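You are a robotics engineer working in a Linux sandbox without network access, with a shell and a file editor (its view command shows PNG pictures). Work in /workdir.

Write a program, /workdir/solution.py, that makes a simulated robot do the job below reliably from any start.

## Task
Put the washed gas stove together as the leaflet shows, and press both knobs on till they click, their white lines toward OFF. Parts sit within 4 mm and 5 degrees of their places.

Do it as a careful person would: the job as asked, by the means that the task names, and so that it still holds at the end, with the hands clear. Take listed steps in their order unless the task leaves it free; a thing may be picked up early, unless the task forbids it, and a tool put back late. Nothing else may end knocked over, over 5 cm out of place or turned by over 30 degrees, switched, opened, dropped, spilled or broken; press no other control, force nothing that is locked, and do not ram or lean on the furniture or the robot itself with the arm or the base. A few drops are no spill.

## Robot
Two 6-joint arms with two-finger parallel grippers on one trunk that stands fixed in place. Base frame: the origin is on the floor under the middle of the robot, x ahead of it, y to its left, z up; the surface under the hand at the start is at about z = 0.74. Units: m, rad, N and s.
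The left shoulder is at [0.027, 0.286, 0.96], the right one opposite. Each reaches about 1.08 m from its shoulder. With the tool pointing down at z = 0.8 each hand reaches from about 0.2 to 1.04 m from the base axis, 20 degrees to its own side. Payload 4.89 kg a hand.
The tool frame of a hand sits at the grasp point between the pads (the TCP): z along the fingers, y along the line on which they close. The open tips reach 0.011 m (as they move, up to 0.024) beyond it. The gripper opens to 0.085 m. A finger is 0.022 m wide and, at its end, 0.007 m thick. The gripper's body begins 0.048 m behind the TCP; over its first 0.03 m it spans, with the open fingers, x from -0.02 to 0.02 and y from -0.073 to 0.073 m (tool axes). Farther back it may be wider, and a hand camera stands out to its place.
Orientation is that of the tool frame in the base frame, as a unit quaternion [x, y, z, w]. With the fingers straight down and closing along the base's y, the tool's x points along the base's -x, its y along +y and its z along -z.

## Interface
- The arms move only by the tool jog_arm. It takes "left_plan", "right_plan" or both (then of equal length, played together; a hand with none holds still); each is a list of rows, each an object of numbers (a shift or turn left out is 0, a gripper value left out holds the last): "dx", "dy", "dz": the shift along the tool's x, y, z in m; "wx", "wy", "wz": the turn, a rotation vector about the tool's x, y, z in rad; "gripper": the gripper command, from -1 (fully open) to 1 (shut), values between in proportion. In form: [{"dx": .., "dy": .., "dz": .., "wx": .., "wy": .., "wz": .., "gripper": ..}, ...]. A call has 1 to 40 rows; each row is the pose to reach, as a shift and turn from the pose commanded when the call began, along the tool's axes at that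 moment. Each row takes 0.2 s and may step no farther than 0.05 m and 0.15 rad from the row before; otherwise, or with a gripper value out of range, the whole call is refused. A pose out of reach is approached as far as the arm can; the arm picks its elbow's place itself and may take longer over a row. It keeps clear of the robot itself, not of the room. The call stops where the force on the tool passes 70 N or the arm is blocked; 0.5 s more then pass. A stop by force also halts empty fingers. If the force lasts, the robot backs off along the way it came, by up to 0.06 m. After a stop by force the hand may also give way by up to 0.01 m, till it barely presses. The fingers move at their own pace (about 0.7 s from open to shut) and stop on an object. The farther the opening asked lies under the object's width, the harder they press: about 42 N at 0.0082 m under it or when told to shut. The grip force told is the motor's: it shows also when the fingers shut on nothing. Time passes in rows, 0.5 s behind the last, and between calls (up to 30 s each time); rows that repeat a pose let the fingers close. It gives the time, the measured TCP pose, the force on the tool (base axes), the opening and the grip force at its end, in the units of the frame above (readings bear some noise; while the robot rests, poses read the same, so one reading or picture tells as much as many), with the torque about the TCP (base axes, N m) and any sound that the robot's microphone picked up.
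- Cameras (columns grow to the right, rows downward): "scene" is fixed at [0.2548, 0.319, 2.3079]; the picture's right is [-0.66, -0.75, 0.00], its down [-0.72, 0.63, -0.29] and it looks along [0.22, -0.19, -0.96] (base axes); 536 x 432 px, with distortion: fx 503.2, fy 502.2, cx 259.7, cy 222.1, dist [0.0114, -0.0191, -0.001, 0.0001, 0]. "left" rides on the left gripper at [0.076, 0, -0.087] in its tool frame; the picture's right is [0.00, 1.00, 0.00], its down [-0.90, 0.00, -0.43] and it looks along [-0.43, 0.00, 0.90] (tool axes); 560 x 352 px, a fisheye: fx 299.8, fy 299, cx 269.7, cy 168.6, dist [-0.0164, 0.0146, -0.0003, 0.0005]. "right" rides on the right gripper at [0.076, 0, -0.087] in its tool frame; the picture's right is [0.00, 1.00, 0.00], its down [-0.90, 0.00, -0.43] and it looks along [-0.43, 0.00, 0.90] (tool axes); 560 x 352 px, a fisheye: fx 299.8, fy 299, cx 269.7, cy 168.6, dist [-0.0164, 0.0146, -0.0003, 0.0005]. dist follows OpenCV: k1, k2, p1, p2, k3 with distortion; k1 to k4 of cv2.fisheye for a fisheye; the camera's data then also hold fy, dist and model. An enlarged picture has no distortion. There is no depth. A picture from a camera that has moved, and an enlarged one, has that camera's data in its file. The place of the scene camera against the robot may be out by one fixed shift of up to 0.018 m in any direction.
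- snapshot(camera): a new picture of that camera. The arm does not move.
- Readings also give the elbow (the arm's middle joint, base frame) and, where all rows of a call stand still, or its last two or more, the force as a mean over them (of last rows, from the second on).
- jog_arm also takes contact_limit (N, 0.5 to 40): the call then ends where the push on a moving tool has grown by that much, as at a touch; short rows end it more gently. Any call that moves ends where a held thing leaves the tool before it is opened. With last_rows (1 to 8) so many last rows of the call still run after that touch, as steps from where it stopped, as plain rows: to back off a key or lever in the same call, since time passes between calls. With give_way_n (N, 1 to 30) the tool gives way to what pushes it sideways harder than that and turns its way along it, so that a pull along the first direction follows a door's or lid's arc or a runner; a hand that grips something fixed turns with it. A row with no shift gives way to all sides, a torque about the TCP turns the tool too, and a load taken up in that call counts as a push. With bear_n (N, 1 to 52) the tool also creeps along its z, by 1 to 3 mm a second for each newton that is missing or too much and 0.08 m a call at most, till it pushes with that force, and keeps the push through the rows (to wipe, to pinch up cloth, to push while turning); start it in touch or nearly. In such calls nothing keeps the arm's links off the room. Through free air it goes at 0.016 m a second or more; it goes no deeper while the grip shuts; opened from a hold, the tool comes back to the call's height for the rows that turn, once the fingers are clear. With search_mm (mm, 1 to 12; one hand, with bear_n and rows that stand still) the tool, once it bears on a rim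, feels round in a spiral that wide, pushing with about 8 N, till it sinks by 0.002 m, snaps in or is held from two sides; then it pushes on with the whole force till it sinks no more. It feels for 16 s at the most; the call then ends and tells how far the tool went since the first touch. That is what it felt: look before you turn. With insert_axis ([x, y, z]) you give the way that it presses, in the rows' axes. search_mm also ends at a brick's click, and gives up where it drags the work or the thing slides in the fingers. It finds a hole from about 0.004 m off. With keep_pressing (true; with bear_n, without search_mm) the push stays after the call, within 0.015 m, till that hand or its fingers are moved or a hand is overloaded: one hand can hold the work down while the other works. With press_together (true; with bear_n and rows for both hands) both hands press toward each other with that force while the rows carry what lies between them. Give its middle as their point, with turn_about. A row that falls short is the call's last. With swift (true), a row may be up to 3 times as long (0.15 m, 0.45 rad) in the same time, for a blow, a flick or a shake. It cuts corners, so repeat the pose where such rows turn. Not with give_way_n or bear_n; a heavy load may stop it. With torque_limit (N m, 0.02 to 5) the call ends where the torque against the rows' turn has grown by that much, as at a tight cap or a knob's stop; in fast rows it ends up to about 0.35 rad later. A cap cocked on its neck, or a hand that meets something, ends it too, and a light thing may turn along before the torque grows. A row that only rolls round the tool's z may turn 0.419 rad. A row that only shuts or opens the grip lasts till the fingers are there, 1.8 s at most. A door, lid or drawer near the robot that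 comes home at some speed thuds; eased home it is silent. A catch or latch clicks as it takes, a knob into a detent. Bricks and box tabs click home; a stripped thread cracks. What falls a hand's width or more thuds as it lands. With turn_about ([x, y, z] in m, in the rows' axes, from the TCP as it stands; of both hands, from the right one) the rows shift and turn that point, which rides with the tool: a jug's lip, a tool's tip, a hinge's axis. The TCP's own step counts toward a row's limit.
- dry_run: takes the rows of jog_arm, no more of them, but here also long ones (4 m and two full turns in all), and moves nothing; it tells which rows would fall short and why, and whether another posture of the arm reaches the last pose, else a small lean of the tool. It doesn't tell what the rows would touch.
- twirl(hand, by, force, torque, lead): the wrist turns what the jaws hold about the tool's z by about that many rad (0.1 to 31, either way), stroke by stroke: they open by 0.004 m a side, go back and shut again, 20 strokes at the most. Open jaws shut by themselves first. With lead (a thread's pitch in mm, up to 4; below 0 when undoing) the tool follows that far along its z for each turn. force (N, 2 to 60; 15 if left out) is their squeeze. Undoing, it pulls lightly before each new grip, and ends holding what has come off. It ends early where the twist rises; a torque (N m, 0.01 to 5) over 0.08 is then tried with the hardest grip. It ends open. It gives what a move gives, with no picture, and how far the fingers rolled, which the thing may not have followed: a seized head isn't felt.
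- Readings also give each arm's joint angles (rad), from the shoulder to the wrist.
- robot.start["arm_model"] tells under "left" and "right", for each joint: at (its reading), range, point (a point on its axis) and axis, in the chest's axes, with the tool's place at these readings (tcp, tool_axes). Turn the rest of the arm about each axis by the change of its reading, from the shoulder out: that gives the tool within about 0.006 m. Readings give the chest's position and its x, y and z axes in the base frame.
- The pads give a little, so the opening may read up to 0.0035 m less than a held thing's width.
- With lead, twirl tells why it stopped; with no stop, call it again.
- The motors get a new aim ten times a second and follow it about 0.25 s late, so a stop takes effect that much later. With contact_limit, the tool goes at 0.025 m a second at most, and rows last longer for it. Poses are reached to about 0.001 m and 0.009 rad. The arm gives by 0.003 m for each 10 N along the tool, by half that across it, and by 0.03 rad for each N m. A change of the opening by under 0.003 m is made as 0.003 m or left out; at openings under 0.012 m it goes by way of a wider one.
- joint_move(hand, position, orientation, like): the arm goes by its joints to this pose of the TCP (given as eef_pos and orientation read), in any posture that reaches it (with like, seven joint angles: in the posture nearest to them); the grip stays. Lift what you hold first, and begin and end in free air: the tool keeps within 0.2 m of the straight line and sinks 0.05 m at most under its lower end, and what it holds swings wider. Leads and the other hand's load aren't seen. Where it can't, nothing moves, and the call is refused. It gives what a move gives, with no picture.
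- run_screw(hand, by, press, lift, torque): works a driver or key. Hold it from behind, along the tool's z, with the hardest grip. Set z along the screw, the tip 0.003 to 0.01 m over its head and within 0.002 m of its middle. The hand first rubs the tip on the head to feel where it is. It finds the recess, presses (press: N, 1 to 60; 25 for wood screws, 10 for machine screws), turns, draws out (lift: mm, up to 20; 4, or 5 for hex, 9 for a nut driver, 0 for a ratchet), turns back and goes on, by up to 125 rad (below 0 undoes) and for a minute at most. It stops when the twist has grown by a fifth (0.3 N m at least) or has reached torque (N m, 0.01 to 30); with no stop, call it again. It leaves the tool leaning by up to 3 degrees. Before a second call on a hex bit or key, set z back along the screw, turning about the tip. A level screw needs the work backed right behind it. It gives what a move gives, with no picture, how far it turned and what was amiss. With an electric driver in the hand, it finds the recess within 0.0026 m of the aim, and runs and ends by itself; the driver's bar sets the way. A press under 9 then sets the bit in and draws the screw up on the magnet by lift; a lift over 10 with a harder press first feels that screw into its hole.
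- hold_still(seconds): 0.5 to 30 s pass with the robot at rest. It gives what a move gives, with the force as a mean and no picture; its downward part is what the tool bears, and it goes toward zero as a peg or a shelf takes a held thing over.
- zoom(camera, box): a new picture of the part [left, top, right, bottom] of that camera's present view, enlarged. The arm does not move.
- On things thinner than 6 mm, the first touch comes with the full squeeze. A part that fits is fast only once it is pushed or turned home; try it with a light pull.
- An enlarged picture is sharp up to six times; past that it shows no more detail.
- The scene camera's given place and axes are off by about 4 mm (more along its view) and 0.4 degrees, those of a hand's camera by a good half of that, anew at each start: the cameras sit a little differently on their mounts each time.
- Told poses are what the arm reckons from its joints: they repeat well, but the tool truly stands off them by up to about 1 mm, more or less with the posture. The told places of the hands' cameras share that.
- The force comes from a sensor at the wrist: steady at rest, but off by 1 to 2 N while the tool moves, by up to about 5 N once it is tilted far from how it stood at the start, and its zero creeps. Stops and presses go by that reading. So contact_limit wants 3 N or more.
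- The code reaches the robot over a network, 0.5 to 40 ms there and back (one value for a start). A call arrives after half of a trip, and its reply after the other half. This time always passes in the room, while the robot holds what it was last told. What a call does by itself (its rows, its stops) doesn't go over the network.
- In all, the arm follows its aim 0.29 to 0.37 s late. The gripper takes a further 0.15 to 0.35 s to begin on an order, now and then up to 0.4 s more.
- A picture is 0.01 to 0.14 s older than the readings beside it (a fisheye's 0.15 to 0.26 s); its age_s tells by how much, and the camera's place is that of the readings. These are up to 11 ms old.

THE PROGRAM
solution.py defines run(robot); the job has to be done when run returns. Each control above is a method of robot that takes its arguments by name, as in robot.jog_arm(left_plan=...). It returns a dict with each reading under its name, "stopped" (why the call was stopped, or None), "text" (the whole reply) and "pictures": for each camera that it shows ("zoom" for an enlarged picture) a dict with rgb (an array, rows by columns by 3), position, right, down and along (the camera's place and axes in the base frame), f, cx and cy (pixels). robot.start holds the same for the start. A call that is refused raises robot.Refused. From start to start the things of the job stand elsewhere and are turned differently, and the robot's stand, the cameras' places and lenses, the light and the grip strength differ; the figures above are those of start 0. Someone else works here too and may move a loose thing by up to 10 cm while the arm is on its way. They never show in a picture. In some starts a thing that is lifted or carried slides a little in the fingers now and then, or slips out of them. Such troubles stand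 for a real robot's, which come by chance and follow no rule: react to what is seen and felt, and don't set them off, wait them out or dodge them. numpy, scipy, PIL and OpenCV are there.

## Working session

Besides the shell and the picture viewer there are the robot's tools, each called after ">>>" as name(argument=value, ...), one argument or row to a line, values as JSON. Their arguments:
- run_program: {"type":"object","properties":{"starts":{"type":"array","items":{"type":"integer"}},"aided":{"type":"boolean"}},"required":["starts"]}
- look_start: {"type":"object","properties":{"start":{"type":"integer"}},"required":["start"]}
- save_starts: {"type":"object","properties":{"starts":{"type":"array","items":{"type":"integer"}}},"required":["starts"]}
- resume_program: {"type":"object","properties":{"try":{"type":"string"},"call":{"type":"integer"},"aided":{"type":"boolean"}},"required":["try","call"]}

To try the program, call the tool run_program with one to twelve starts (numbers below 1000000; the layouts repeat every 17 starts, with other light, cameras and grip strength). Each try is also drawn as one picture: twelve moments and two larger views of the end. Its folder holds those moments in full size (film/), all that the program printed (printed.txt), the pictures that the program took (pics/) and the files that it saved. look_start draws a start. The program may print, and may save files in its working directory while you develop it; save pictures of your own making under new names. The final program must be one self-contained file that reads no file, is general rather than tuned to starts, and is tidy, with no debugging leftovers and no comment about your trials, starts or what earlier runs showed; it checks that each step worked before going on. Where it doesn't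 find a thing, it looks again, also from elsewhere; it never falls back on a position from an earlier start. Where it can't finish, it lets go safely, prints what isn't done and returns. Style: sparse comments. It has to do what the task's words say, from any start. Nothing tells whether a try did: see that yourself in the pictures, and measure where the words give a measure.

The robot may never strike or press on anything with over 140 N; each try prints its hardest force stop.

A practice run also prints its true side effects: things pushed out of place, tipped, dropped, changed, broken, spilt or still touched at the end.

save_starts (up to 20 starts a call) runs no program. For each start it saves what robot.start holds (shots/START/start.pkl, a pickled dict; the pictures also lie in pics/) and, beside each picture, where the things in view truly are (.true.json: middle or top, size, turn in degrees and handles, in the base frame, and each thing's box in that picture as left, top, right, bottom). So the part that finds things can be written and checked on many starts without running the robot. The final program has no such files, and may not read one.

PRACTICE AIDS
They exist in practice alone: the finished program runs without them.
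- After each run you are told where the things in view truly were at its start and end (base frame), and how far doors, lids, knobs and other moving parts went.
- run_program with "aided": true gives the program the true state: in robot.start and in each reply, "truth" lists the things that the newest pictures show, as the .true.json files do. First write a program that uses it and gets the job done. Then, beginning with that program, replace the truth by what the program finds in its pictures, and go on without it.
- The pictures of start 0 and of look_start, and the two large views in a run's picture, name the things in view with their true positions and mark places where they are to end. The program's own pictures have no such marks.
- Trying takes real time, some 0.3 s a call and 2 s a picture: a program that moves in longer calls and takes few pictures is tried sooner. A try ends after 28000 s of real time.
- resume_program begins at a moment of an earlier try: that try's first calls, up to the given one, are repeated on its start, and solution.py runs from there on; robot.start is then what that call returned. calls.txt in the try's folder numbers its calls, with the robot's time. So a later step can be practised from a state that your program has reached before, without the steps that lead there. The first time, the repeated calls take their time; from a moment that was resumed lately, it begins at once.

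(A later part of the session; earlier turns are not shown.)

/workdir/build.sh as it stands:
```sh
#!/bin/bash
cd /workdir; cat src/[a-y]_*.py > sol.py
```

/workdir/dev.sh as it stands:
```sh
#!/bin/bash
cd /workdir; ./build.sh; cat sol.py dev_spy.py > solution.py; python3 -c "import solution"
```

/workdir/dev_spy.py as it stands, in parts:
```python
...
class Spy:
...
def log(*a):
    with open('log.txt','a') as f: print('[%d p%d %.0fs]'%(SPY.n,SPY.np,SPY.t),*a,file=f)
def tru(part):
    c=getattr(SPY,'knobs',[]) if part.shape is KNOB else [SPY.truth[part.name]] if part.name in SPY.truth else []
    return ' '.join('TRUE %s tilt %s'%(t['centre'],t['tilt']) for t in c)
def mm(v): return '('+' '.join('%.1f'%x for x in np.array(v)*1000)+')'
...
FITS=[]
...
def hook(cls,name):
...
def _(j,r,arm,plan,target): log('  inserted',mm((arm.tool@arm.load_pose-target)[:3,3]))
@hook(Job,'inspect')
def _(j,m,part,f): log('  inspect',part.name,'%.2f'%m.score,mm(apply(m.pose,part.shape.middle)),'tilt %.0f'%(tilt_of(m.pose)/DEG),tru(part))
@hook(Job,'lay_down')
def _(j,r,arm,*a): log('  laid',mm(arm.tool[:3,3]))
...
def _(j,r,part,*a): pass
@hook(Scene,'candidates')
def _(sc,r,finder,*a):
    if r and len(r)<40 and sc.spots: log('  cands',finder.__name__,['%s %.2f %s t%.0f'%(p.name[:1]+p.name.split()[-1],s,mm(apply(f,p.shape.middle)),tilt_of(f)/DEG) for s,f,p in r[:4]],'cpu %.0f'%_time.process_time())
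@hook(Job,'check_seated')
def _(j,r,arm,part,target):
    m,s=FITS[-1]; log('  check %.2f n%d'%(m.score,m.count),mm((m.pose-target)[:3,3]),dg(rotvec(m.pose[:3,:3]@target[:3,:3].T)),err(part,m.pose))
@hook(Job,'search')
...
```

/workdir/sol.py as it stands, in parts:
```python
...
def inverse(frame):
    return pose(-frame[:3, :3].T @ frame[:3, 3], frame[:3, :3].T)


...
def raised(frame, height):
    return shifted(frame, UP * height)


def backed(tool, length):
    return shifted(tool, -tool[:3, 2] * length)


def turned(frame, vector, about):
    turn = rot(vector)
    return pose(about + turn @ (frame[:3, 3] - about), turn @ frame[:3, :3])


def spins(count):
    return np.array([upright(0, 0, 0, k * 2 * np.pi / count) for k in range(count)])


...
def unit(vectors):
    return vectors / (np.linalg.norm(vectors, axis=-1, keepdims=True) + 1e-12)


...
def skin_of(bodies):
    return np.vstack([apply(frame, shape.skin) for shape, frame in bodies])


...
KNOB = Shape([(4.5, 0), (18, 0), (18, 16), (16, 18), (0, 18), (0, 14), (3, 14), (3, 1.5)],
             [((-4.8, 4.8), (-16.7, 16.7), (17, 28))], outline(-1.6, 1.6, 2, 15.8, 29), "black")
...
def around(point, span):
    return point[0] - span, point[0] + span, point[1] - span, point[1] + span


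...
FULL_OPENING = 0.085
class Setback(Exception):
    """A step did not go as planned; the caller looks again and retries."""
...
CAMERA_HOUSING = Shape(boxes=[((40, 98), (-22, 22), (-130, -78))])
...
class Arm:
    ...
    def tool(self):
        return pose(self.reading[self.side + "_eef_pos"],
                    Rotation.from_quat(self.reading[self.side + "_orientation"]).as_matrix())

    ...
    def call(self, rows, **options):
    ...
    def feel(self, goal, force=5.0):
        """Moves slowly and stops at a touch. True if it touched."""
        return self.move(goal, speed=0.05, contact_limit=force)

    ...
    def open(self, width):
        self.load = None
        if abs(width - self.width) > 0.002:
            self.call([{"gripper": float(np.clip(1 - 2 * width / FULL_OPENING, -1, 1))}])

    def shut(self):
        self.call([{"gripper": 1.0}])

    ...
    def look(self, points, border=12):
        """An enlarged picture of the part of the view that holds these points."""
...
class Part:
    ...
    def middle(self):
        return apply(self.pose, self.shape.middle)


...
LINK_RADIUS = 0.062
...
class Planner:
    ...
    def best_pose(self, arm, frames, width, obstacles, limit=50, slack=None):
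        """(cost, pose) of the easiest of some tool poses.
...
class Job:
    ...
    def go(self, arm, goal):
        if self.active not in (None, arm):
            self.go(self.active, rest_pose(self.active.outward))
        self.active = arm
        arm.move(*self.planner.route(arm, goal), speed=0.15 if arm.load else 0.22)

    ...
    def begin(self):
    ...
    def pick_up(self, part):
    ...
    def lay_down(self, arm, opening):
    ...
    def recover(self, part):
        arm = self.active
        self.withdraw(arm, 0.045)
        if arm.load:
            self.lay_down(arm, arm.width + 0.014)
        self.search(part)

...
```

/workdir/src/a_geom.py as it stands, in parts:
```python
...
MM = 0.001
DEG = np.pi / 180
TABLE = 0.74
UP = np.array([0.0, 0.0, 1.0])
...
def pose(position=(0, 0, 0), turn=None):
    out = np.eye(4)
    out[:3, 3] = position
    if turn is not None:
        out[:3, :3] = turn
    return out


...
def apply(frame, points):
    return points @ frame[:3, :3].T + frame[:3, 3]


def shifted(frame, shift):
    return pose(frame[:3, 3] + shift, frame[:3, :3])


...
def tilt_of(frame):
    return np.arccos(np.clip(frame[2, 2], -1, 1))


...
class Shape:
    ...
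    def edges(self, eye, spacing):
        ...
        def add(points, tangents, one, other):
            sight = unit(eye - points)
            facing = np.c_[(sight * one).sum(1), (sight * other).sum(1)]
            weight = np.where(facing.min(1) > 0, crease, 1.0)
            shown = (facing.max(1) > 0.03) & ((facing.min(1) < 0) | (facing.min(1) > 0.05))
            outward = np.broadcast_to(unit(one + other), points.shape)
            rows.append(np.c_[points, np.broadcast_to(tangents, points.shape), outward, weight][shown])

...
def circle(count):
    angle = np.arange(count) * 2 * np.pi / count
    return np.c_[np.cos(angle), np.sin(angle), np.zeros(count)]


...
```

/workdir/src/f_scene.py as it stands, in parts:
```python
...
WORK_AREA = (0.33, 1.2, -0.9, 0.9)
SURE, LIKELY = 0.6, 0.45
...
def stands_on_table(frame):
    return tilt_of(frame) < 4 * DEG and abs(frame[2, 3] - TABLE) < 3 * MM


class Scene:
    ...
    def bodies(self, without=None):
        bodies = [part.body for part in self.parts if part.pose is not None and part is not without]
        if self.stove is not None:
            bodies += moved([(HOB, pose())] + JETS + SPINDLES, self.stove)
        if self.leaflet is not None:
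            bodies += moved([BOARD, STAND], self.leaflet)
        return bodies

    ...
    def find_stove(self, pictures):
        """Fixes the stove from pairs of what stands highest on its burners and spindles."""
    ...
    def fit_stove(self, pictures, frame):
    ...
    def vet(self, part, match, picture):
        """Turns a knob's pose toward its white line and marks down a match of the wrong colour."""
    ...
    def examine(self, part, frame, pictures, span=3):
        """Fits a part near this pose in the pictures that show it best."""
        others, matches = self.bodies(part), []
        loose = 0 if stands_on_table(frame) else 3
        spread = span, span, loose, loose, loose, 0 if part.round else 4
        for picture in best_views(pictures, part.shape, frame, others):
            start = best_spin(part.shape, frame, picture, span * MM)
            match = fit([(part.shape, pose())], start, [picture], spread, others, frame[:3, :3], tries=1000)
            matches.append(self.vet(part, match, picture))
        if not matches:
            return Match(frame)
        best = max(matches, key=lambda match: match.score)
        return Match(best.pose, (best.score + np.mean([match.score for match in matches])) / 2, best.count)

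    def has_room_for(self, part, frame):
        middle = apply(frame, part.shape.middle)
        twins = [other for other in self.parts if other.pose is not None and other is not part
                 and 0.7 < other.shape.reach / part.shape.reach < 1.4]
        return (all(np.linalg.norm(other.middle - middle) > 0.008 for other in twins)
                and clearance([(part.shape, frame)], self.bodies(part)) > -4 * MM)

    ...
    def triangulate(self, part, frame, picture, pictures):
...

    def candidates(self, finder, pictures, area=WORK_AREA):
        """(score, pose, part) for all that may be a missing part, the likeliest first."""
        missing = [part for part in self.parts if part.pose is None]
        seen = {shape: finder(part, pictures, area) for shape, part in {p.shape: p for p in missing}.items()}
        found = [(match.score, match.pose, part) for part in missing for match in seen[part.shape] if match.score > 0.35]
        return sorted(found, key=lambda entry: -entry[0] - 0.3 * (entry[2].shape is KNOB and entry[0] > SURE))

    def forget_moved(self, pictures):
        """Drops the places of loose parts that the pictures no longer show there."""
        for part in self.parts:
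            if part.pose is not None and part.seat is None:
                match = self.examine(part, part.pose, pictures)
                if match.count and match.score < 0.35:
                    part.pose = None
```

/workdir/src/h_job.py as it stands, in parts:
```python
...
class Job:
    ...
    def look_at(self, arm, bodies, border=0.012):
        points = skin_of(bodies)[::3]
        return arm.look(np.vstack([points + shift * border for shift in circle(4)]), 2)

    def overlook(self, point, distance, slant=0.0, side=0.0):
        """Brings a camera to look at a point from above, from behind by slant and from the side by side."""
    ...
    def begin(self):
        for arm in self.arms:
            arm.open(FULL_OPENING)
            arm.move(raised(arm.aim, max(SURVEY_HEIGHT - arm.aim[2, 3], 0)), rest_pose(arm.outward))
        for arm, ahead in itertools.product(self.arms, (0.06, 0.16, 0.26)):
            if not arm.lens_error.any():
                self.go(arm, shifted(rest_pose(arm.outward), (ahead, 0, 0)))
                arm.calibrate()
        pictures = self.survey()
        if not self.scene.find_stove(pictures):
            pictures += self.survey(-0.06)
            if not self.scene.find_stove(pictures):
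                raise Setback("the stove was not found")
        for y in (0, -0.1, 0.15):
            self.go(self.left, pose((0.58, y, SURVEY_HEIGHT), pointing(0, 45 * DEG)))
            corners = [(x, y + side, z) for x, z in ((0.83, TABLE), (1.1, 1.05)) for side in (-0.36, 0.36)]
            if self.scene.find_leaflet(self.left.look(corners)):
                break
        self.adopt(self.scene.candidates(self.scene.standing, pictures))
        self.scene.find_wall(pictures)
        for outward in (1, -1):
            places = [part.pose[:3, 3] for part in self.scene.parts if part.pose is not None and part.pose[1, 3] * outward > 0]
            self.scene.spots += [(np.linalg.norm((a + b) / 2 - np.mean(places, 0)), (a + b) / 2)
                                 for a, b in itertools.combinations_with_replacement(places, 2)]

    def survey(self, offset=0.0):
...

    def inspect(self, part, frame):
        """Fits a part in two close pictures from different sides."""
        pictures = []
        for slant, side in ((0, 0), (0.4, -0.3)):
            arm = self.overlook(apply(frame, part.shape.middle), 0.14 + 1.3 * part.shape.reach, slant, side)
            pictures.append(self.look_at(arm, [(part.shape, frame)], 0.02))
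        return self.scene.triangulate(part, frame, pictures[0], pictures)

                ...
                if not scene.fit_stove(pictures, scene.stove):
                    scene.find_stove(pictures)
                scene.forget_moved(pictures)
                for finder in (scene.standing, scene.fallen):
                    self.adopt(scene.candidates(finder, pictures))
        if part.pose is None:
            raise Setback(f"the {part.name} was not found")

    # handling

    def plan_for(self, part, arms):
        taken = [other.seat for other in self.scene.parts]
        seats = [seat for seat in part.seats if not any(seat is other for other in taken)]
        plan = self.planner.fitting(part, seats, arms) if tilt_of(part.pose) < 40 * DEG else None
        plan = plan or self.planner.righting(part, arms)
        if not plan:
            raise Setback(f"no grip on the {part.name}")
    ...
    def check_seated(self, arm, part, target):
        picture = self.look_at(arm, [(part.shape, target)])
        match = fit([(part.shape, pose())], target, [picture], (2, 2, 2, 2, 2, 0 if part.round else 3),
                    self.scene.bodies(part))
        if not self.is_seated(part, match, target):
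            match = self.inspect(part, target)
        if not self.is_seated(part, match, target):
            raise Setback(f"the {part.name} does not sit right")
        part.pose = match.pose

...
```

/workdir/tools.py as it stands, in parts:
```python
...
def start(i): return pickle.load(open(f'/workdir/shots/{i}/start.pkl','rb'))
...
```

View /workdir/v/a.png

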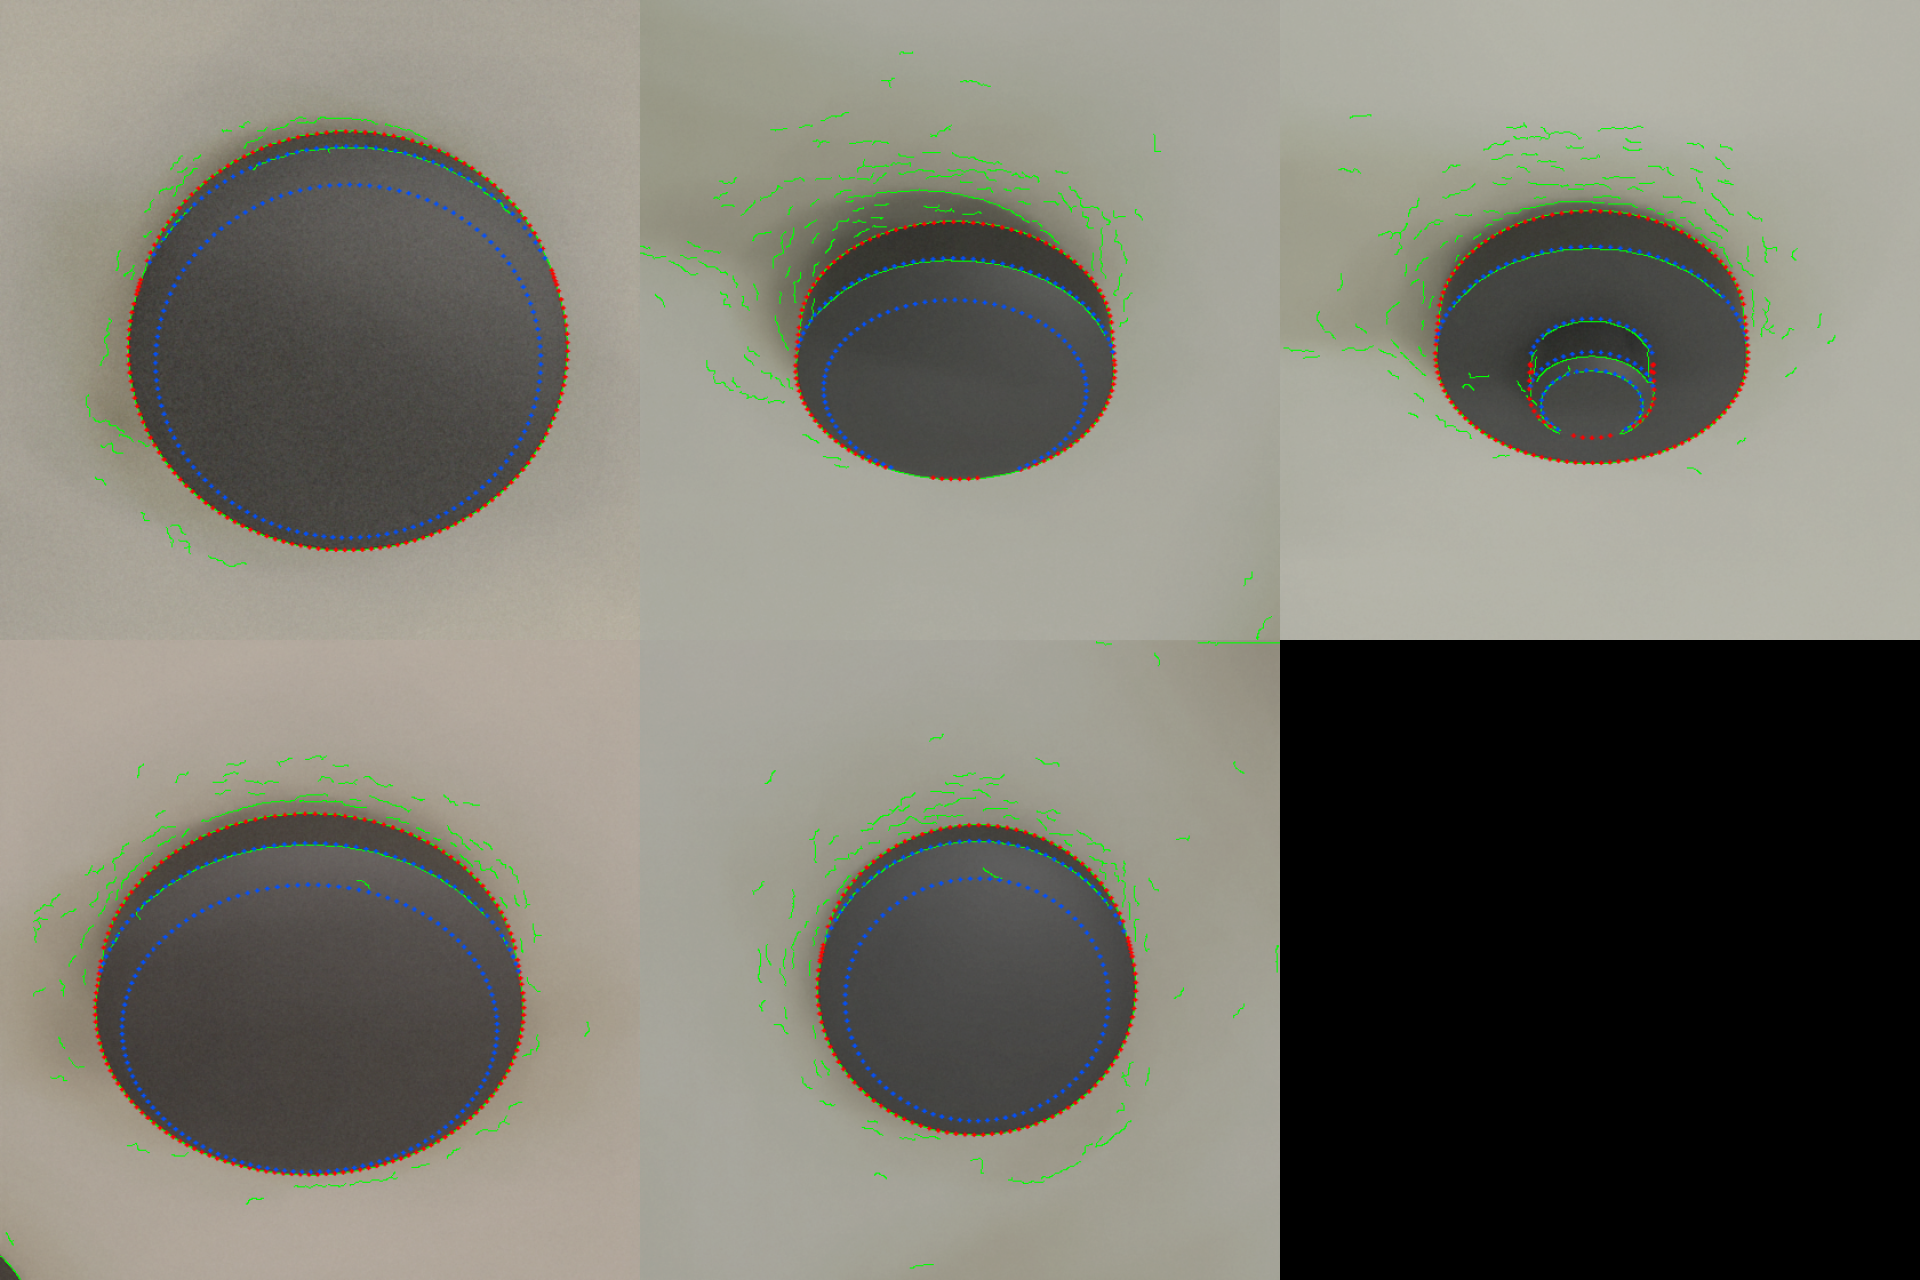

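```bash
cd /workdir && python3 - <<'E'
import re
def sub(f,a,b):
    s=open(f).read(); assert s.count(a)==1,(f,a,s.count(a)); open(f,'w').write(s.replace(a,b))
sub('src/a_geom.py','''            shown = (facing.max(1) > 0.03) & ((facing.min(1) < 0) | (facing.min(1) > 0.05))
''','''            creased = (facing.min(1) > 0.05) & ((one * other).sum(-1) < 0.72)
            shown = (facing.max(1) > 0.03) & ((facing.min(1) < 0) | creased)
''')
sub('src/f_scene.py','''        loose = 0 if stands_on_table(frame) else 3
        spread = span, span, loose, loose, loose, 0 if part.round else 4
''','''        loose = 0 if stands_on_table(frame) else 3
        spread = span, span, max(loose, 1), loose, loose, 0 if part.round else 4
''')
sub('src/f_scene.py','''            matches.append(self.vet(part, match, picture))
        if not matches:''','''            matches.append(self.vet(part, match, picture))
            if not loose:
                sight = apply(match.pose, part.shape.middle) - picture.eye
                match.pose = shifted(match.pose, sight * (TABLE - match.pose[2, 3]) / sight[2])
        if not matches:''')
s=open('src/h_job.py').read()
a=s.index('    def inspect('); b=s.index('    # handling')
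s=s[:a]+'''    def close_pictures(self, shape, frame):
        pictures = []
        for slant, side in ((0, 0), (0.4, -0.3)):
            arm = self.overlook(apply(frame, shape.middle), 0.14 + 1.3 * shape.reach, slant, side)
            pictures.append(self.look_at(arm, [(shape, frame)], 0.025))
        return pictures

    def adopt(self, sightings):
        """Looks at each sighting from close by and takes the part and attitude that fit it best."""
        scene = self.scene
        while True:
            sightings = [(part, frame) for part, frame in sightings
                         if part.pose is None and scene.has_room_for(part, frame, 8 * MM)]
            if not sightings:
                return
            first, place = sightings[0]
            here = [np.linalg.norm(apply(frame, part.shape.middle) - apply(place, first.shape.middle))
                    < 0.7 * first.shape.reach for part, frame in sightings]
            pictures = self.close_pictures(first.shape, place)
            rivals = [(part, scene.triangulate(part, frame, pictures[0], pictures))
                      for part, frame in itertools.islice(itertools.compress(sightings, here), 12)]
            part, match = max(rivals, key=lambda rival: rival[1].score)
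            if match.score > LIKELY and scene.has_room_for(part, match.pose):
                part.pose = match.pose
            sightings = list(itertools.compress(sightings, np.logical_not(here)))

    def search(self, part):
        """Looks for a part round its last place, then all over the table."""
        scene = self.scene
        if part.pose is not None:
            near, part.pose = part.middle * (1, 1, 0) + UP * (TABLE + 0.03), None
            pictures = []
            for slant, side in ((0, 0), (0.25, -0.3)):
                arm = self.overlook(near, 0.33, slant, side)
                arm.open(FULL_OPENING)
                pictures.append(arm.look(near + circle(8) * (0.11 + part.shape.reach)))
            scene.forget_moved(pictures)
            self.adopt(scene.sightings(pictures, around(near, 0.16)))
        for offset in (0, -0.06):
            if part.pose is None:
                pictures = self.survey(offset)
                if not scene.fit_stove(pictures, scene.stove):
                    scene.find_stove(pictures)
                scene.forget_moved(pictures)
                self.adopt(scene.sightings(pictures, WORK_AREA))
        if part.pose is None:
            raise Setback(f"the {part.name} was not found")

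'''+s[b:]
s=s.replace("        self.adopt(self.scene.candidates(self.scene.standing, pictures))\n","        self.adopt(self.scene.take_stock(pictures))\n")
s=s.replace('''            match = self.inspect(part, target)
''','''            pictures = self.close_pictures(part.shape, target)
            match = self.scene.triangulate(part, target, pictures[0], pictures)
''')
open('src/h_job.py','w').write(s)
s=open('src/f_scene.py').read()
a=s.index('    def candidates('); b=s.index('    def forget_moved')
s=s[:a]+'''    def candidates(self, finders, pictures, area):
        """(part, match) for all that may be a missing part, the likeliest first."""
        missing = [part for part in self.parts if part.pose is None]
        seen = {shape: [match for finder in finders for match in finder(part, pictures, area) if match.score > 0.35]
                for shape, part in {part.shape: part for part in missing}.items()}
        return sorted(((part, match) for part in missing for match in seen[part.shape]),
                      key=lambda entry: -entry[1].score - 0.3 * (entry[0].shape is KNOB and entry[1].score > SURE))

    def take_stock(self, pictures):
        """Places the parts that are plainly seen standing; returns the doubtful sightings."""
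        found = self.candidates([self.standing], pictures, WORK_AREA)
        for part, match in found:
            if match.score > SURE and part.pose is None and self.has_room_for(part, match.pose):
                part.pose = match.pose
        return [(part, match.pose) for part, match in found]

    def sightings(self, pictures, area):
        return [(part, match.pose) for part, match in self.candidates([self.standing, self.fallen], pictures, area)]

'''+s[b:]
s=s.replace("    def has_room_for(self, part, frame):","    def has_room_for(self, part, frame, overlap=4 * MM):").replace("self.bodies(part)) > -4 * MM)","self.bodies(part)) > -overlap)")
open('src/f_scene.py','w').write(s)
s=open('dev_spy.py').read()
a=s.index("@hook(Job,'inspect')"); b=s.index("@hook(Job,'lay_down')")
s=s[:a]+'''RIV=None
@hook(Job,'close_pictures')
def _(j,r,*a):
    global RIV; flush(); RIV=[]
@hook(Scene,'triangulate')
def _(sc,m,part,*a):
    if RIV is not None: RIV.append((m.score,part,m.pose))
def flush():
    global RIV
    if RIV:
        RIV.sort(key=lambda e:-e[0]); seen=[]
        for s,p,f in RIV:
            if not any(q is p and abs(tilt_of(f)-tilt_of(g))<0.15 for _,q,g in seen): seen.append((s,p,f))
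        log('  close',mm(apply(RIV[0][2],RIV[0][1].shape.middle)),' '.join('%s %.2f t%.0f;'%(p.name[:1]+p.name.split()[-1],s,tilt_of(f)/DEG) for s,p,f in seen[:3]))
    RIV=None
@hook(Job,'adopt')
def _(j,r,*a): flush()
'''+s[b:]
a=s.index("@hook(Scene,'candidates')"); b=s.index("@hook(Job,'check_seated')")
s=s[:a]+'''@hook(Scene,'candidates')
def _(sc,r,finders,*a):
    if len(finders)>1: log('  cands',len(r),['%s %.2f %s t%.0f'%(p.name[:1]+p.name.split()[-1],m.score,mm(apply(m.pose,p.shape.middle)),tilt_of(m.pose)/DEG) for p,m in r[:2]],'cpu %.0f'%_time.process_time())
'''+s[b:]
s=s.replace("    m,s=FITS[-1]; log('  check","    flush(); m,s=FITS[-1]; log('  check")
open('dev_spy.py','w').write(s)
E
./dev.sh; cat > show.sh <<'E'
#!/bin/bash
# short view of logs
for d in "$@"; do echo "== $d"; grep -E "begin|!!|cands|close|FOUND|laid|END|DROP|Trace|FINAL" $d/log.txt | grep -v "^.*STOP stopped in row" | cut -c1-${W:-200}; done
E
chmod +x show.sh
```

```text
(no output)
```

>>> run_program(
  starts=[5,7],
  aided=true,
)

```text
start 5: the program ran to its end; ended at 683 s after 336 calls; force stops 0; side effects: none; picture: runs/011_start5/film.png
truly, at the start (base frame, m): gas stove middle [0.773, 0.071, 0.783], turned 6.0 degrees; large drip pan middle [0.675, 0.422, 0.748], turned -101.0 degrees; large burner base middle [0.738, 0.68, 0.753], turned 71.0 degrees; large flame ring middle [0.85, 0.545, 0.749], turned -2.0 degrees; large burner cap middle [0.596, 0.549, 0.748], turned 96.0 degrees; large pan support middle [0.854, 0.395, 0.771], turned -90.0 degrees; small drip pan middle [0.68, -0.293, 0.748], turned -47.0 degrees; small burner base middle [0.553, -0.362, 0.753], turned 97.0 degrees; small flame ring middle [0.902, -0.495, 0.749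], turned -9.0 degrees; small burner cap middle [0.9, -0.152, 0.748], turned 54.0 degrees; small pan support middle [0.939, -0.329, 0.771], turned 27.0 degrees; stove knob middle [0.693, 0.59, 0.754], turned 57.0 degrees; stove knob middle [0.579, -0.551, 0.754], turned 10.0 degrees
truly, at the end (base frame, m): gas stove middle [0.773, 0.071, 0.783], turned 6.0 degrees; large drip pan middle [0.654, 0.077, 0.816], turned -135.0 degrees; large burner base middle [0.654, 0.077, 0.825], turned 22.0 degrees; large flame ring middle [0.654, 0.077, 0.84], turned -41.0 degrees; large burner cap middle [0.655, 0.077, 0.85], turned 37.0 degrees; large pan support middle [0.654, 0.077, 0.84], turned -174.0 degrees; small drip pan middle [0.89, 0.101, 0.816], turned -20.0 degrees; small burner base middle [0.889, 0.102, 0.825], turned 163.0 degrees; small flame ring middle [0.889, 0.103, 0.84], turned 28.0 degrees; small burner cap middle [0.89, 0.102, 0.85], turned 56.0 degrees; small pan support middle [0.89, 0.102, 0.84], turned 96.0 degrees; stove knob middle [0.836, -0.033, 0.825], turned 7.0 degrees; stove knob middle [0.733, -0.043, 0.825], turned 6.0 degrees
Not done: []

start 7: the program ran to its end; ended at 531 s after 273 calls; force stops 0; side effects: none; picture: runs/011_start7/film.png
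truly, at the start (base frame, m): gas stove middle [0.729, 0.09, 0.783], turned 1.0 degrees; large drip pan middle [0.548, 0.354, 0.748], turned 28.0 degrees; large burner base middle [0.65, 0.553, 0.753], turned -44.0 degrees; large flame ring middle [0.859, 0.601, 0.749], turned 20.0 degrees; large burner cap middle [0.742, 0.541, 0.748], turned 73.0 degrees; large pan support middle [0.904, 0.357, 0.771], turned 81.0 degrees; small drip pan middle [0.588, -0.447, 0.748], turned -80.0 degrees; small burner base middle [0.635, -0.597, 0.753], turned 116.0 degrees; small flame ring middle [0.661, -0.28, 0.749], turned -46.0 degrees; small burner cap middle [0.752, -0.406, 0.748], turned -29.0 degrees; small pan support middle [0.887, -0.283, 0.771], turned -71.0 degrees; stove knob middle [0.71, 0.317, 0.754], turned 30.0 degrees; stove knob middle [0.961, -0.459, 0.754], turned -60.0 degrees
truly, at the end (base frame, m): gas stove middle [0.73, 0.09, 0.783], turned 1.0 degrees; large drip pan middle [0.611, 0.107, 0.816], turned -2.0 degrees; large burner base middle [0.611, 0.107, 0.825], turned -89.0 degrees; large flame ring middle [0.611, 0.106, 0.84], turned -10.0 degrees; large burner cap middle [0.611, 0.106, 0.85], turned 42.0 degrees; large pan support middle [0.612, 0.107, 0.84], turned 1.0 degrees; small drip pan middle [0.848, 0.11, 0.816], turned -65.0 degrees; small burner base middle [0.847, 0.11, 0.825], turned 176.0 degrees; small flame ring middle [0.847, 0.11, 0.84], turned -15.0 degrees; small burner cap middle [0.847, 0.109, 0.85], turned 18.0 degrees; small pan support middle [0.848, 0.111, 0.84], turned 1.0 degrees; stove knob middle [0.679, -0.02, 0.825], turned 1.0 degrees; stove knob middle [0.783, -0.019, 0.825], turned 0.0 degrees
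Not done: []
```

```bash
cd /workdir && ./show.sh runs/011_*; grep -h -E "STOP" runs/011_*/log.txt | cut -c1-40,110-200; grep -h -E "PICK" runs/011_*/log.txt | awk '{print $5,$6,$7,$(NF>0?0:0)}' | grep -o -E "(large|small|first|second) [a-z ]*(left|right).*fit [0-9.]*" | sed -E 's/ (left|right).*fit//' | sort | tr '\n' ';'
```

```text
== runs/011_start5
[34 p19 48s] begin ['(0.1 -3.3 0.6)', '(1.8 1.4 -1.1)'] stove (772.7 73.2) (6.3) leaf (1149.8 12.0) wall -0.747 missing [] cpu 39
[65 p24 130s] !! pick_up Setback missed the small drip pan lastfit 0.75
[71 p26 140s]   cands 13 ['span 0.80 (636.4 -246.9 748.0) t0', 'span 0.76 (636.4 -246.9 748.0) t0'] cpu 70
[75 p28 174s]   close (636.6 -247.1 748.0) span 0.75 t0; span 0.47 t18; span 0.45 t175;
[75 p28 174s] FOUND small drip pan (636.6 -247.1 748.0) tilt 0 err(-0.4 0.9 0.0) tilt 0.0/0
[86 p29 197s] !! sight_seat Setback the small drip pan slipped out of the fingers lastfit 0.64
[92 p31 210s]   cands 15 ['span 0.75 (637.6 -245.0 748.0) t0', 'span 0.73 (637.2 -245.3 748.8) t4'] cpu 103
[96 p33 244s]   close (637.5 -244.9 748.0) span 0.78 t0; span 0.46 t17; span 0.37 t166;
[96 p33 244s] FOUND small drip pan (637.5 -244.9 748.0) tilt 0 err(-0.5 1.1 0.0) tilt 0.0/0
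[336 p78 683s] END cpu 123
== runs/011_start7
[34 p19 48s] begin ['(-1.2 3.7 4.1)', '(-1.4 0.4 2.9)'] stove (730.0 90.3) (0.9) leaf (1095.5 24.7) wall -0.795 missing [] cpu 40
[273 p67 531s] END cpu 56
[86 p29 197s] STOP stopped in row 6 (lefmeasured one [array([ 0.667, -0.198,  0.844])]
first knob 0.79;first knob 0.79;large burner base 0.83;large burner base 0.90;large burner cap 0.94;large burner cap 0.94;large drip pan 0.67;large drip pan 0.72;large flame ring 0.90;large flame ring 0.92;large pan support 0.83;large pan support 0.84;second knob 0.76;second knob 0.81;small burner base 0.83;small burner base 0.84;small burner cap 0.86;small burner cap 0.87;small drip pan 0.60;small drip pan 0.63;small drip pan 0.64;small flame ring 0.89;small flame ring 0.90;small pan support 0.82;small pan support 0.88;
```

```bash
cd /workdir && cat > dev_toss.py <<'E'


import traceback
def toss(j,part,rng,total):
    obst=j.scene.bodies(part); arm=j.left if part.middle[1]>0 else j.right
    grips=[g for g in part.side_grips+part.grips]
    def lean(g): return np.arccos(np.clip(-g.frame[2,2],-1,1))/DEG
    grips=[g for g in grips if lean(g)<=max(total-70,9)]
    grips.sort(key=lambda g:-lean(g)+g.cost-lean(g)/10+rng.random())
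    for g in grips:
        pick=j.planner.best_pose(arm,part.pose@part.spins@g.frame,g.opening,obst)[1]
        if pick is None: continue
        ax=unit(pick[:3,1]*(1,1,0)); ax=ax*(1 if np.cross(ax,pick[:3,2])[2]<0 else -1)
        if lean(g)<12: ax=ax*(1 if np.cross(ax,pick[:3,2])@pick[:3,0]<0 else -1)
        tl=turned(pick,ax*min(total,lean(g)+82)*DEG,pick[:3,3])
        low=min(skin_of([(arm.shape(.085),tl),(CAMERA_HOUSING,tl),(part.shape,tl@inverse(pick)@part.pose)])[:,2].min(),backed(tl,arm.tool_length)[2,3]-LINK_RADIUS-.02)
        tl=raised(tl,TABLE+0.012-low); tl[:2,3]=0
        drop=j.planner.best_pose(arm,pose(part.pose[:3,3]*(1,1,0))@spins(24)@tl,min(g.opening+.01,.085),obst,slack=0.0)[1]
        if drop is not None: break
    else: log('DROP none',part.name); return False
    j.go(arm,backed(pick,.045)); arm.open(g.opening); arm.feel(pick); arm.shut()
    arm.load,arm.load_pose=part,inverse(arm.tool)@part.pose
    j.go(arm,drop); part.pose=arm.tool@arm.load_pose; arm.open(min(g.opening+.01,.085)); arm.call([{}]*5)
    log('DROP',part.name,'tilt %.0f z %.0f'%(tilt_of(part.pose)/DEG,(part.middle[2]-TABLE)*1000)); return True
def run(robot):
    global SPY
    SPY=Spy(robot); j=Job(SPY); j.begin()
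    rng=np.random.default_rng(int(abs(robot.start['left_eef_pos'][0])*1e5)+SEED)
    for k in WHICH:
        part=j.scene.parts[k]
        if part.pose is None: continue
        try:
            if not toss(j,part,rng,rng.choice(ANGLES)): continue
        except Setback as e: log('DROP fail',part.name,e)
        for attempt in range(5):
            try:
                j.recover(part)
                if stands_on_table(part.pose): break
                plan=j.pick_up(part); j.lay_down(plan.arm,plan.grip.opening)
            except Setback as e:
                if 'not found' in str(e) or 'no grip' in str(e): break
            except Exception: log('Trace',traceback.format_exc()[-600:]); break
        log('FINAL',part.name,attempt,tru(part))
    log('END cpu %.0f'%_time.process_time())
E
cat > toss.sh <<'E'
#!/bin/bash
cd /workdir; ./build.sh; (cat sol.py dev_spy.py dev_toss.py; echo "WHICH=$1; ANGLES=$2; SEED=${3:-0}") > solution.py; python3 -c "import solution"
E
chmod +x toss.sh; ./toss.sh "[2,3,4,5,6,7,10,11]" "[90,125]"
```

```text
(no output)
```

>>> run_program(
  starts=[0,2],
  aided=true,
)

```text
start 0: the program ran to its end; ended at 797 s after 239 calls; force stops 0; side effects: none; picture: runs/012_start0/film.png
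truly, at the start (base frame, m): gas stove middle [0.667, 0.026, 0.783], turned -87.0 degrees; large drip pan middle [0.592, 0.352, 0.748], turned -90.0 degrees; large burner base middle [0.541, 0.496, 0.753], turned -100.0 degrees; large flame ring middle [0.761, 0.599, 0.749], turned -50.0 degrees; large burner cap middle [0.989, 0.478, 0.748], turned 75.0 degrees; large pan support middle [0.788, 0.369, 0.771], turned -101.0 degrees; small drip pan middle [0.605, -0.349, 0.748], turned -163.0 degrees; small burner base middle [0.631, -0.543, 0.753], turned 177.0 degrees; small flame ring middle [0.769, -0.471, 0.749], turned 113.0 degrees; small burner cap middle [0.502, -0.481, 0.748], turned -47.0 degrees; small pan support middle [0.8, -0.358, 0.771], turned -92.0 degrees; stove knob middle [0.887, 0.617, 0.754], turned -29.0 degrees; stove knob middle [0.943, -0.348, 0.754], turned 105.0 degrees
truly, at the end (base frame, m): gas stove middle [0.667, 0.026, 0.783], turned -87.0 degrees; large drip pan middle [0.592, 0.352, 0.748], turned -90.0 degrees; large burner base middle [0.615, 0.534, 0.753], turned -38.0 degrees; large flame ring middle [0.753, 0.541, 0.749], turned -11.0 degrees; large burner cap middle [0.989, 0.478, 0.748], turned 75.0 degrees; large pan support middle [0.788, 0.369, 0.771], turned -101.0 degrees; small drip pan middle [0.606, -0.348, 0.748], turned -163.0 degrees; small burner base middle [0.634, -0.477, 0.753], turned 174.0 degrees; small flame ring middle [0.769, -0.471, 0.749], turned 113.0 degrees; small burner cap middle [0.522, -0.442, 0.748], turned 132.0 degrees; small pan support middle [0.8, -0.358, 0.771], turned -92.0 degrees; stove knob middle [0.868, 0.557, 0.754], turned -58.0 degrees; stove knob middle [0.943, -0.348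, 0.754], turned 105.0 degrees

start 2: the program ran to its end; ended at 819 s after 276 calls; force stops 0; side effects: burner base large on the floor; picture: runs/012_start2/film.png
truly, at the start (base frame, m): gas stove middle [0.578, 0.122, 0.783], turned -92.0 degrees; large drip pan middle [0.535, 0.469, 0.748], turned -88.0 degrees; large burner base middle [0.435, 0.64, 0.753], turned -93.0 degrees; large flame ring middle [0.751, 0.636, 0.749], turned -149.0 degrees; large burner cap middle [0.556, 0.714, 0.748], turned -117.0 degrees; large pan support middle [0.708, 0.458, 0.771], turned -86.0 degrees; small drip pan middle [0.634, -0.266, 0.748], turned -66.0 degrees; small burner base middle [0.43, -0.494, 0.753], turned 26.0 degrees; small flame ring middle [0.749, -0.303, 0.749], turned -100.0 degrees; small burner cap middle [0.844, -0.351, 0.748], turned -99.0 degrees; small pan support middle [0.851, -0.177, 0.771], turned -75.0 degrees; stove knob middle [0.529, 0.637, 0.754], turned 57.0 degrees; stove knob middle [0.692, -0.459, 0.754], turned 120.0 degrees
truly, at the end (base frame, m): gas stove middle [0.578, 0.122, 0.783], turned -92.0 degrees; large drip pan middle [0.535, 0.469, 0.748], turned -88.0 degrees; large burner base middle [0.466, 0.458, 0.013], turned 29.0 degrees; large flame ring middle [0.751, 0.636, 0.749], turned -149.0 degrees; large burner cap middle [0.592, 0.712, 0.748], turned 164.0 degrees; large pan support middle [0.708, 0.458, 0.771], turned -86.0 degrees; small drip pan middle [0.634, -0.266, 0.748], turned -66.0 degrees; small burner base middle [0.43, -0.494, 0.753], turned 26.0 degrees; small flame ring middle [0.749, -0.303, 0.749], turned -100.0 degrees; small burner cap middle [0.844, -0.351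, 0.748], turned -99.0 degrees; small pan support middle [0.851, -0.177, 0.771], turned -75.0 degrees; stove knob middle [0.624, 0.591, 0.754], turned 4.0 degrees; stove knob middle [0.697, -0.459, 0.754], turned 118.0 degrees
```

```bash
cd /workdir && W=190 ./show.sh runs/012_*
```

```text
== runs/012_start0
[39 p21 88s]   close (630.5 -542.8 753.0) sbase 0.76 t0;
[39 p21 88s] begin ['(2.0 -1.3 -2.5)', '(1.5 2.0 0.6)'] stove (667.2 26.6) (-87.2) leaf (1083.4 -47.1) wall -0.798 missing [] cpu 41
[48 p21 116s] DROP large burner base tilt 125 z 90
[53 p23 127s]   cands 9 ['lbase 0.67 (513.1 550.4 752.6) t177', 'lbase 0.67 (513.6 550.1 752.4) t175'] cpu 78
[57 p25 162s]   close (513.8 550.8 753.7) lbase 0.61 t180; lbase 0.26 t1; lbase 0.20 t11;
[57 p25 162s] FOUND large burner base (513.8 550.8 753.7) tilt 180 err(-0.2 -0.2 0.7) tilt 179.7/180
[67 p25 193s]   laid (610.5 524.3 843.9)
[73 p27 203s]   cands 18 ['lbase 0.80 (614.4 532.5 753.0) t0', 'lbase 0.73 (615.1 532.2 753.0) t0'] cpu 115
[77 p29 237s]   close (615.0 533.2 753.0) lbase 0.91 t0; lbase 0.49 t17; lbase 0.37 t157;
[77 p29 237s] FOUND large burner base (615.0 533.2 753.0) tilt 0 err(-0.0 -0.8 0.0) tilt 0.0/0
[77 p29 237s] FINAL large burner base 1 TRUE [0.615, 0.534, 0.753] tilt 0
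[86 p29 269s] DROP small burner base tilt 125 z 39
[92 p31 280s]   cands 13 ['sbase 0.63 (632.1 -530.7 752.3) t177', 'sbase 0.63 (632.1 -530.7 752.3) t178'] cpu 131
[96 p33 298s]   close (631.9 -530.5 754.0) sbase 0.58 t180; sbase 0.26 t0; sbase 0.24 t15;
[96 p33 298s] FOUND small burner base (631.9 -530.5 754.0) tilt 180 err(23.9 17.5 -25.0) tilt 179.7/125
[106 p33 330s]   laid (595.9 -453.4 841.9)
[112 p35 339s]   cands 1 ['sbase 0.58 (631.5 -479.5 759.0) t64'] cpu 168
[116 p37 374s]   close (632.1 -479.6 758.8) sbase 0.70 t63;
[116 p37 374s] FOUND small burner base (632.1 -479.6 758.8) tilt 63 err(0.1 0.4 -1.2) tilt 63.2/63
[128 p37 403s]   laid (627.5 -474.8 856.1)
[134 p39 411s]   cands 20 ['sbase 0.71 (632.8 -476.8 753.0) t0', 'sbase 0.69 (633.1 -477.1 753.0) t0'] cpu 205
[138 p41 446s]   close (633.0 -476.8 753.0) sbase 0.84 t0; sbase 0.44 t17; sbase 0.35 t29;
[138 p41 446s] FOUND small burner base (633.0 -476.8 753.0) tilt 0 err(-1.0 0.2 0.0) tilt 0.0/0
[138 p41 446s] FINAL small burner base 2 TRUE [0.634, -0.477, 0.753] tilt 0
[146 p41 475s] DROP large flame ring tilt 90 z 43
[151 p43 486s]   cands 8 ['lring 0.74 (752.9 539.9 749.0) t0', 'lring 0.73 (752.7 539.8 749.0) t0'] cpu 243
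[155 p45 521s]   close (753.2 540.4 749.0) lring 0.81 t0; lring 0.33 t180; lring 0.16 t167;
[155 p45 521s] FOUND large flame ring (753.2 540.4 749.0) tilt 0 err(0.2 -0.6 0.0) tilt 0.0/0
[155 p45 521s] FINAL large flame ring 0 TRUE [0.753, 0.541, 0.749] tilt 0
[155 p45 521s] DROP none small flame ring
[155 p45 521s] DROP none large burner cap
[164 p45 556s] DROP small burner cap tilt 124 z 44
[170 p47 568s]   cands 12 ['scap 0.94 (520.9 -442.3 748.0) t0', 'scap 0.93 (521.0 -442.5 748.0) t0'] cpu 276
[174 p49 603s]   close (521.2 -442.2 748.0) scap 0.95 t0; scap 0.64 t179; scap 0.64 t18;
[174 p49 603s] FOUND small burner cap (521.2 -442.2 748.0) tilt 0 err(-0.8 -0.2 0.0) tilt 0.0/0
[174 p49 603s] FINAL small burner cap 0 TRUE [0.522, -0.442, 0.748] tilt 0
[183 p49 634s] DROP first knob tilt 90 z 79
[184 p49 638s] !! search Setback no free way for the arm lastfit 0.41
[212 p65 675s]   cands 15 ['fknob 0.80 (853.7 636.1 753.5) t178', 'fknob 0.64 (521.7 -446.3 761.8) t149'] cpu 641
[216 p67 713s]   close (854.4 636.4 754.8) fknob 0.75 t180; fknob 0.51 t162; fknob 0.31 t130;
[216 p67 713s] FOUND first knob (854.4 636.4 754.8) tilt 180 err(0.4 -0.6 0.8) tilt 179.8/180 dyaw 114.1
[229 p67 750s]   laid (855.6 603.1 830.8)
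[235 p69 762s]   cands 17 ['fknob 0.79 (867.2 556.6 754.0) t0', 'fknob 0.79 (867.7 557.0 754.0) t0'] cpu 678
[239 p71 797s]   close (867.6 557.3 754.0) fknob 0.74 t0; fknob 0.52 t180; fknob 0.37 t165;
[239 p71 797s] FOUND first knob (867.6 557.3 754.0) tilt 0 err(-0.4 0.3 0.0) tilt 0.0/0 dyaw 0.4
[239 p71 797s] FINAL first knob 2 TRUE [0.868, 0.557, 0.754] tilt 0 TRUE [0.943, -0.348, 0.754] tilt 0
[239 p71 797s] DROP none second knob
[239 p71 797s] END cpu 684
== runs/012_start2
[34 p19 48s] begin ['(2.4 -0.2 -0.7)', '(-0.1 -0.4 0.6)'] stove (578.9 123.7) (-92.1) leaf (952.4 187.9) wall -0.696 missing [] cpu 40
[41 p19 103s] DROP large burner base tilt 90 z 42
[46 p21 113s]   cands 2 ['lbase 0.49 (339.4 763.7 776.9) t115', 'lbase 0.46 (317.7 696.3 868.8) t72'] cpu 75
[54 p25 153s]   close (334.2 765.4 759.8) lbase 0.07 t113;
[54 p25 153s]   close (317.8 694.6 878.8) lbase 0.05 t65;
[80 p41 184s]   cands 15 ['lbase 0.69 (1119.2 -677.8 770.9) t89', 'lbase 0.55 (915.7 339.2 759.5) t23'] cpu 547
[81 p41 218s] !! close_pictures Setback no free way for the arm lastfit 0.36
[107 p57 248s]   cands 11 ['lbase 0.52 (854.4 29.7 741.7) t114', 'lbase 0.49 (1126.6 711.9 764.6) t54'] cpu 999
[115 p61 291s]   close (858.2 28.1 733.9) lbase 0.43 t110;
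[119 p63 300s]   close (1145.0 719.3 738.1) lbase 0.16 t53;
[124 p65 312s]   close (891.2 291.4 762.1) lbase 0.19 t9; lbase 0.00 t158;
[129 p67 324s]   close (1147.7 -127.0 737.6) lbase 0.15 t53;
[134 p69 336s]   close (881.8 225.7 746.7) lbase 0.24 t50;
[134 p69 336s]   close (438.0 -493.6 722.3) lbase 0.66 t177; lbase 0.18 t33; lbase 0.16 t13;
[134 p69 336s] FOUND large burner base (438.0 -493.6 722.3) tilt 177 err(-28.0 -951.6 709.3) tilt 176.6/0
[134 p69 336s] !! plan_for Setback no grip on the large burner base lastfit 0.16
[134 p69 336s] FINAL large burner base 1 TRUE [0.466, 0.458, 0.013] tilt 0
[139 p69 359s] DROP fail small burner base the small burner base slipped out of the fingers
[141 p69 364s] !! search Setback right arm stopped: stopped in row 11 (right hand): the arm was blocked; the commanded pose is now the measured one lastfit 0.16
[142 p69 367s] !! search Setback no free way for the arm lastfit 0.16
[143 p69 369s] !! search Setback no free way for the arm lastfit 0.16
[144 p69 371s] !! search Setback no free way for the arm lastfit 0.16
[145 p69 374s] !! search Setback no free way for the arm lastfit 0.16
[145 p69 374s] FINAL small burner base 4 TRUE [0.43, -0.494, 0.753] tilt 0
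[145 p69 374s] DROP fail large flame ring no free way for the arm
[146 p69 376s] !! search Setback no free way for the arm lastfit 0.16
[147 p69 378s] !! search Setback no free way for the arm lastfit 0.16
[174 p85 411s]   cands 19 ['lring 0.77 (750.9 639.0 749.0) t0', 'lring 0.75 (749.7 638.9 749.0) t0'] cpu 1863
[183 p89 464s]   close (750.7 637.0 749.0) lring 0.87 t0; lring 0.28 t162;
[183 p89 464s]   close (430.1 -494.5 753.0) sbase 0.60 t0; sbase 0.23 t164;
[183 p89 464s] FOUND large flame ring (750.7 637.0 749.0) tilt 0 err(-0.3 1.0 0.0) tilt 0.0/0
[183 p89 464s] FINAL large flame ring 2 TRUE [0.751, 0.636, 0.749] tilt 0
[187 p89 478s] DROP fail small flame ring no free way for the arm
[188 p89 480s] !! recover Setback the small flame ring slipped out of the fingers lastfit 0.59
[194 p91 490s]   cands 11 ['sring 0.75 (749.9 -303.4 749.0) t0', 'sring 0.70 (749.4 -303.5 749.0) t0'] cpu 1898
[198 p93 526s]   close (749.4 -303.9 749.0) sring 0.60 t0; sring 0.34 t29; sring 0.26 t46;
[198 p93 526s] FOUND small flame ring (749.4 -303.9 749.0) tilt 0 err(0.4 -0.9 0.0) tilt 0.0/0
[198 p93 526s] FINAL small flame ring 1 TRUE [0.749, -0.303, 0.749] tilt 0
[207 p93 558s] DROP large burner cap tilt 125 z 87
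[213 p95 571s]   cands 10 ['lcap 0.97 (589.6 713.6 748.0) t0', 'lcap 0.96 (589.6 713.6 748.0) t0'] cpu 1913
[217 p97 588s]   close (590.6 713.2 748.0) lcap 0.96 t0; lcap 0.69 t19; lcap 0.57 t180;
[217 p97 588s] FOUND large burner cap (590.6 713.2 748.0) tilt 0 err(-0.4 1.2 0.0) tilt 0.0/0
[217 p97 588s] FINAL large burner cap 0 TRUE [0.591, 0.712, 0.748] tilt 0
[217 p97 588s] DROP none small burner cap
[223 p97 610s] DROP fail first knob the first knob slipped out of the fingers
[230 p99 624s]   cands 18 ['fknob 0.81 (696.8 -459.1 754.0) t0', 'fknob 0.74 (697.7 -459.7 754.0) t0'] cpu 1934
[234 p101 649s]   close (697.3 -459.6 754.0) fknob 0.76 t0; fknob 0.45 t176; fknob 0.34 t167;
[234 p101 649s] FOUND first knob (697.3 -459.6 754.0) tilt 0 err(0.3 -0.6 0.0) tilt 0.0/0 dyaw -0.1
[234 p101 649s] FINAL first knob 0 TRUE [0.529, 0.637, 0.754] tilt 0 TRUE [0.697, -0.459, 0.754] tilt 0
[243 p101 684s] DROP second knob tilt 125 z 89
[249 p103 698s]   cands 7 ['sknob 0.83 (527.1 611.8 753.0) t135', 'sknob 0.60 (477.3 790.9 817.3) t92'] cpu 1970
[253 p105 733s]   close (527.7 611.5 754.4) sknob 0.60 t135; sknob 0.42 t45; sknob 0.33 t176;
[253 p105 733s] FOUND second knob (527.7 611.5 754.4) tilt 135 err(-0.3 0.5 0.4) tilt 135.2/135 dyaw 177.1
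[266 p105 769s]   laid (583.9 588.5 840.4)
[272 p107 783s]   cands 11 ['sknob 0.82 (623.0 592.4 754.0) t0', 'sknob 0.81 (623.1 592.3 754.0) t0'] cpu 2012
[276 p109 818s]   close (624.0 591.6 754.0) sknob 0.73 t0; sknob 0.50 t179; sknob 0.25 t149;
[276 p109 818s] FOUND second knob (624.0 591.6 754.0) tilt 0 err(0.0 0.6 0.0) tilt 0.0/0 dyaw -0.1
[276 p109 818s] FINAL second knob 1 TRUE [0.624, 0.591, 0.754] tilt 0 TRUE [0.697, -0.459, 0.754] tilt 0
[276 p109 818s] END cpu 2015
```

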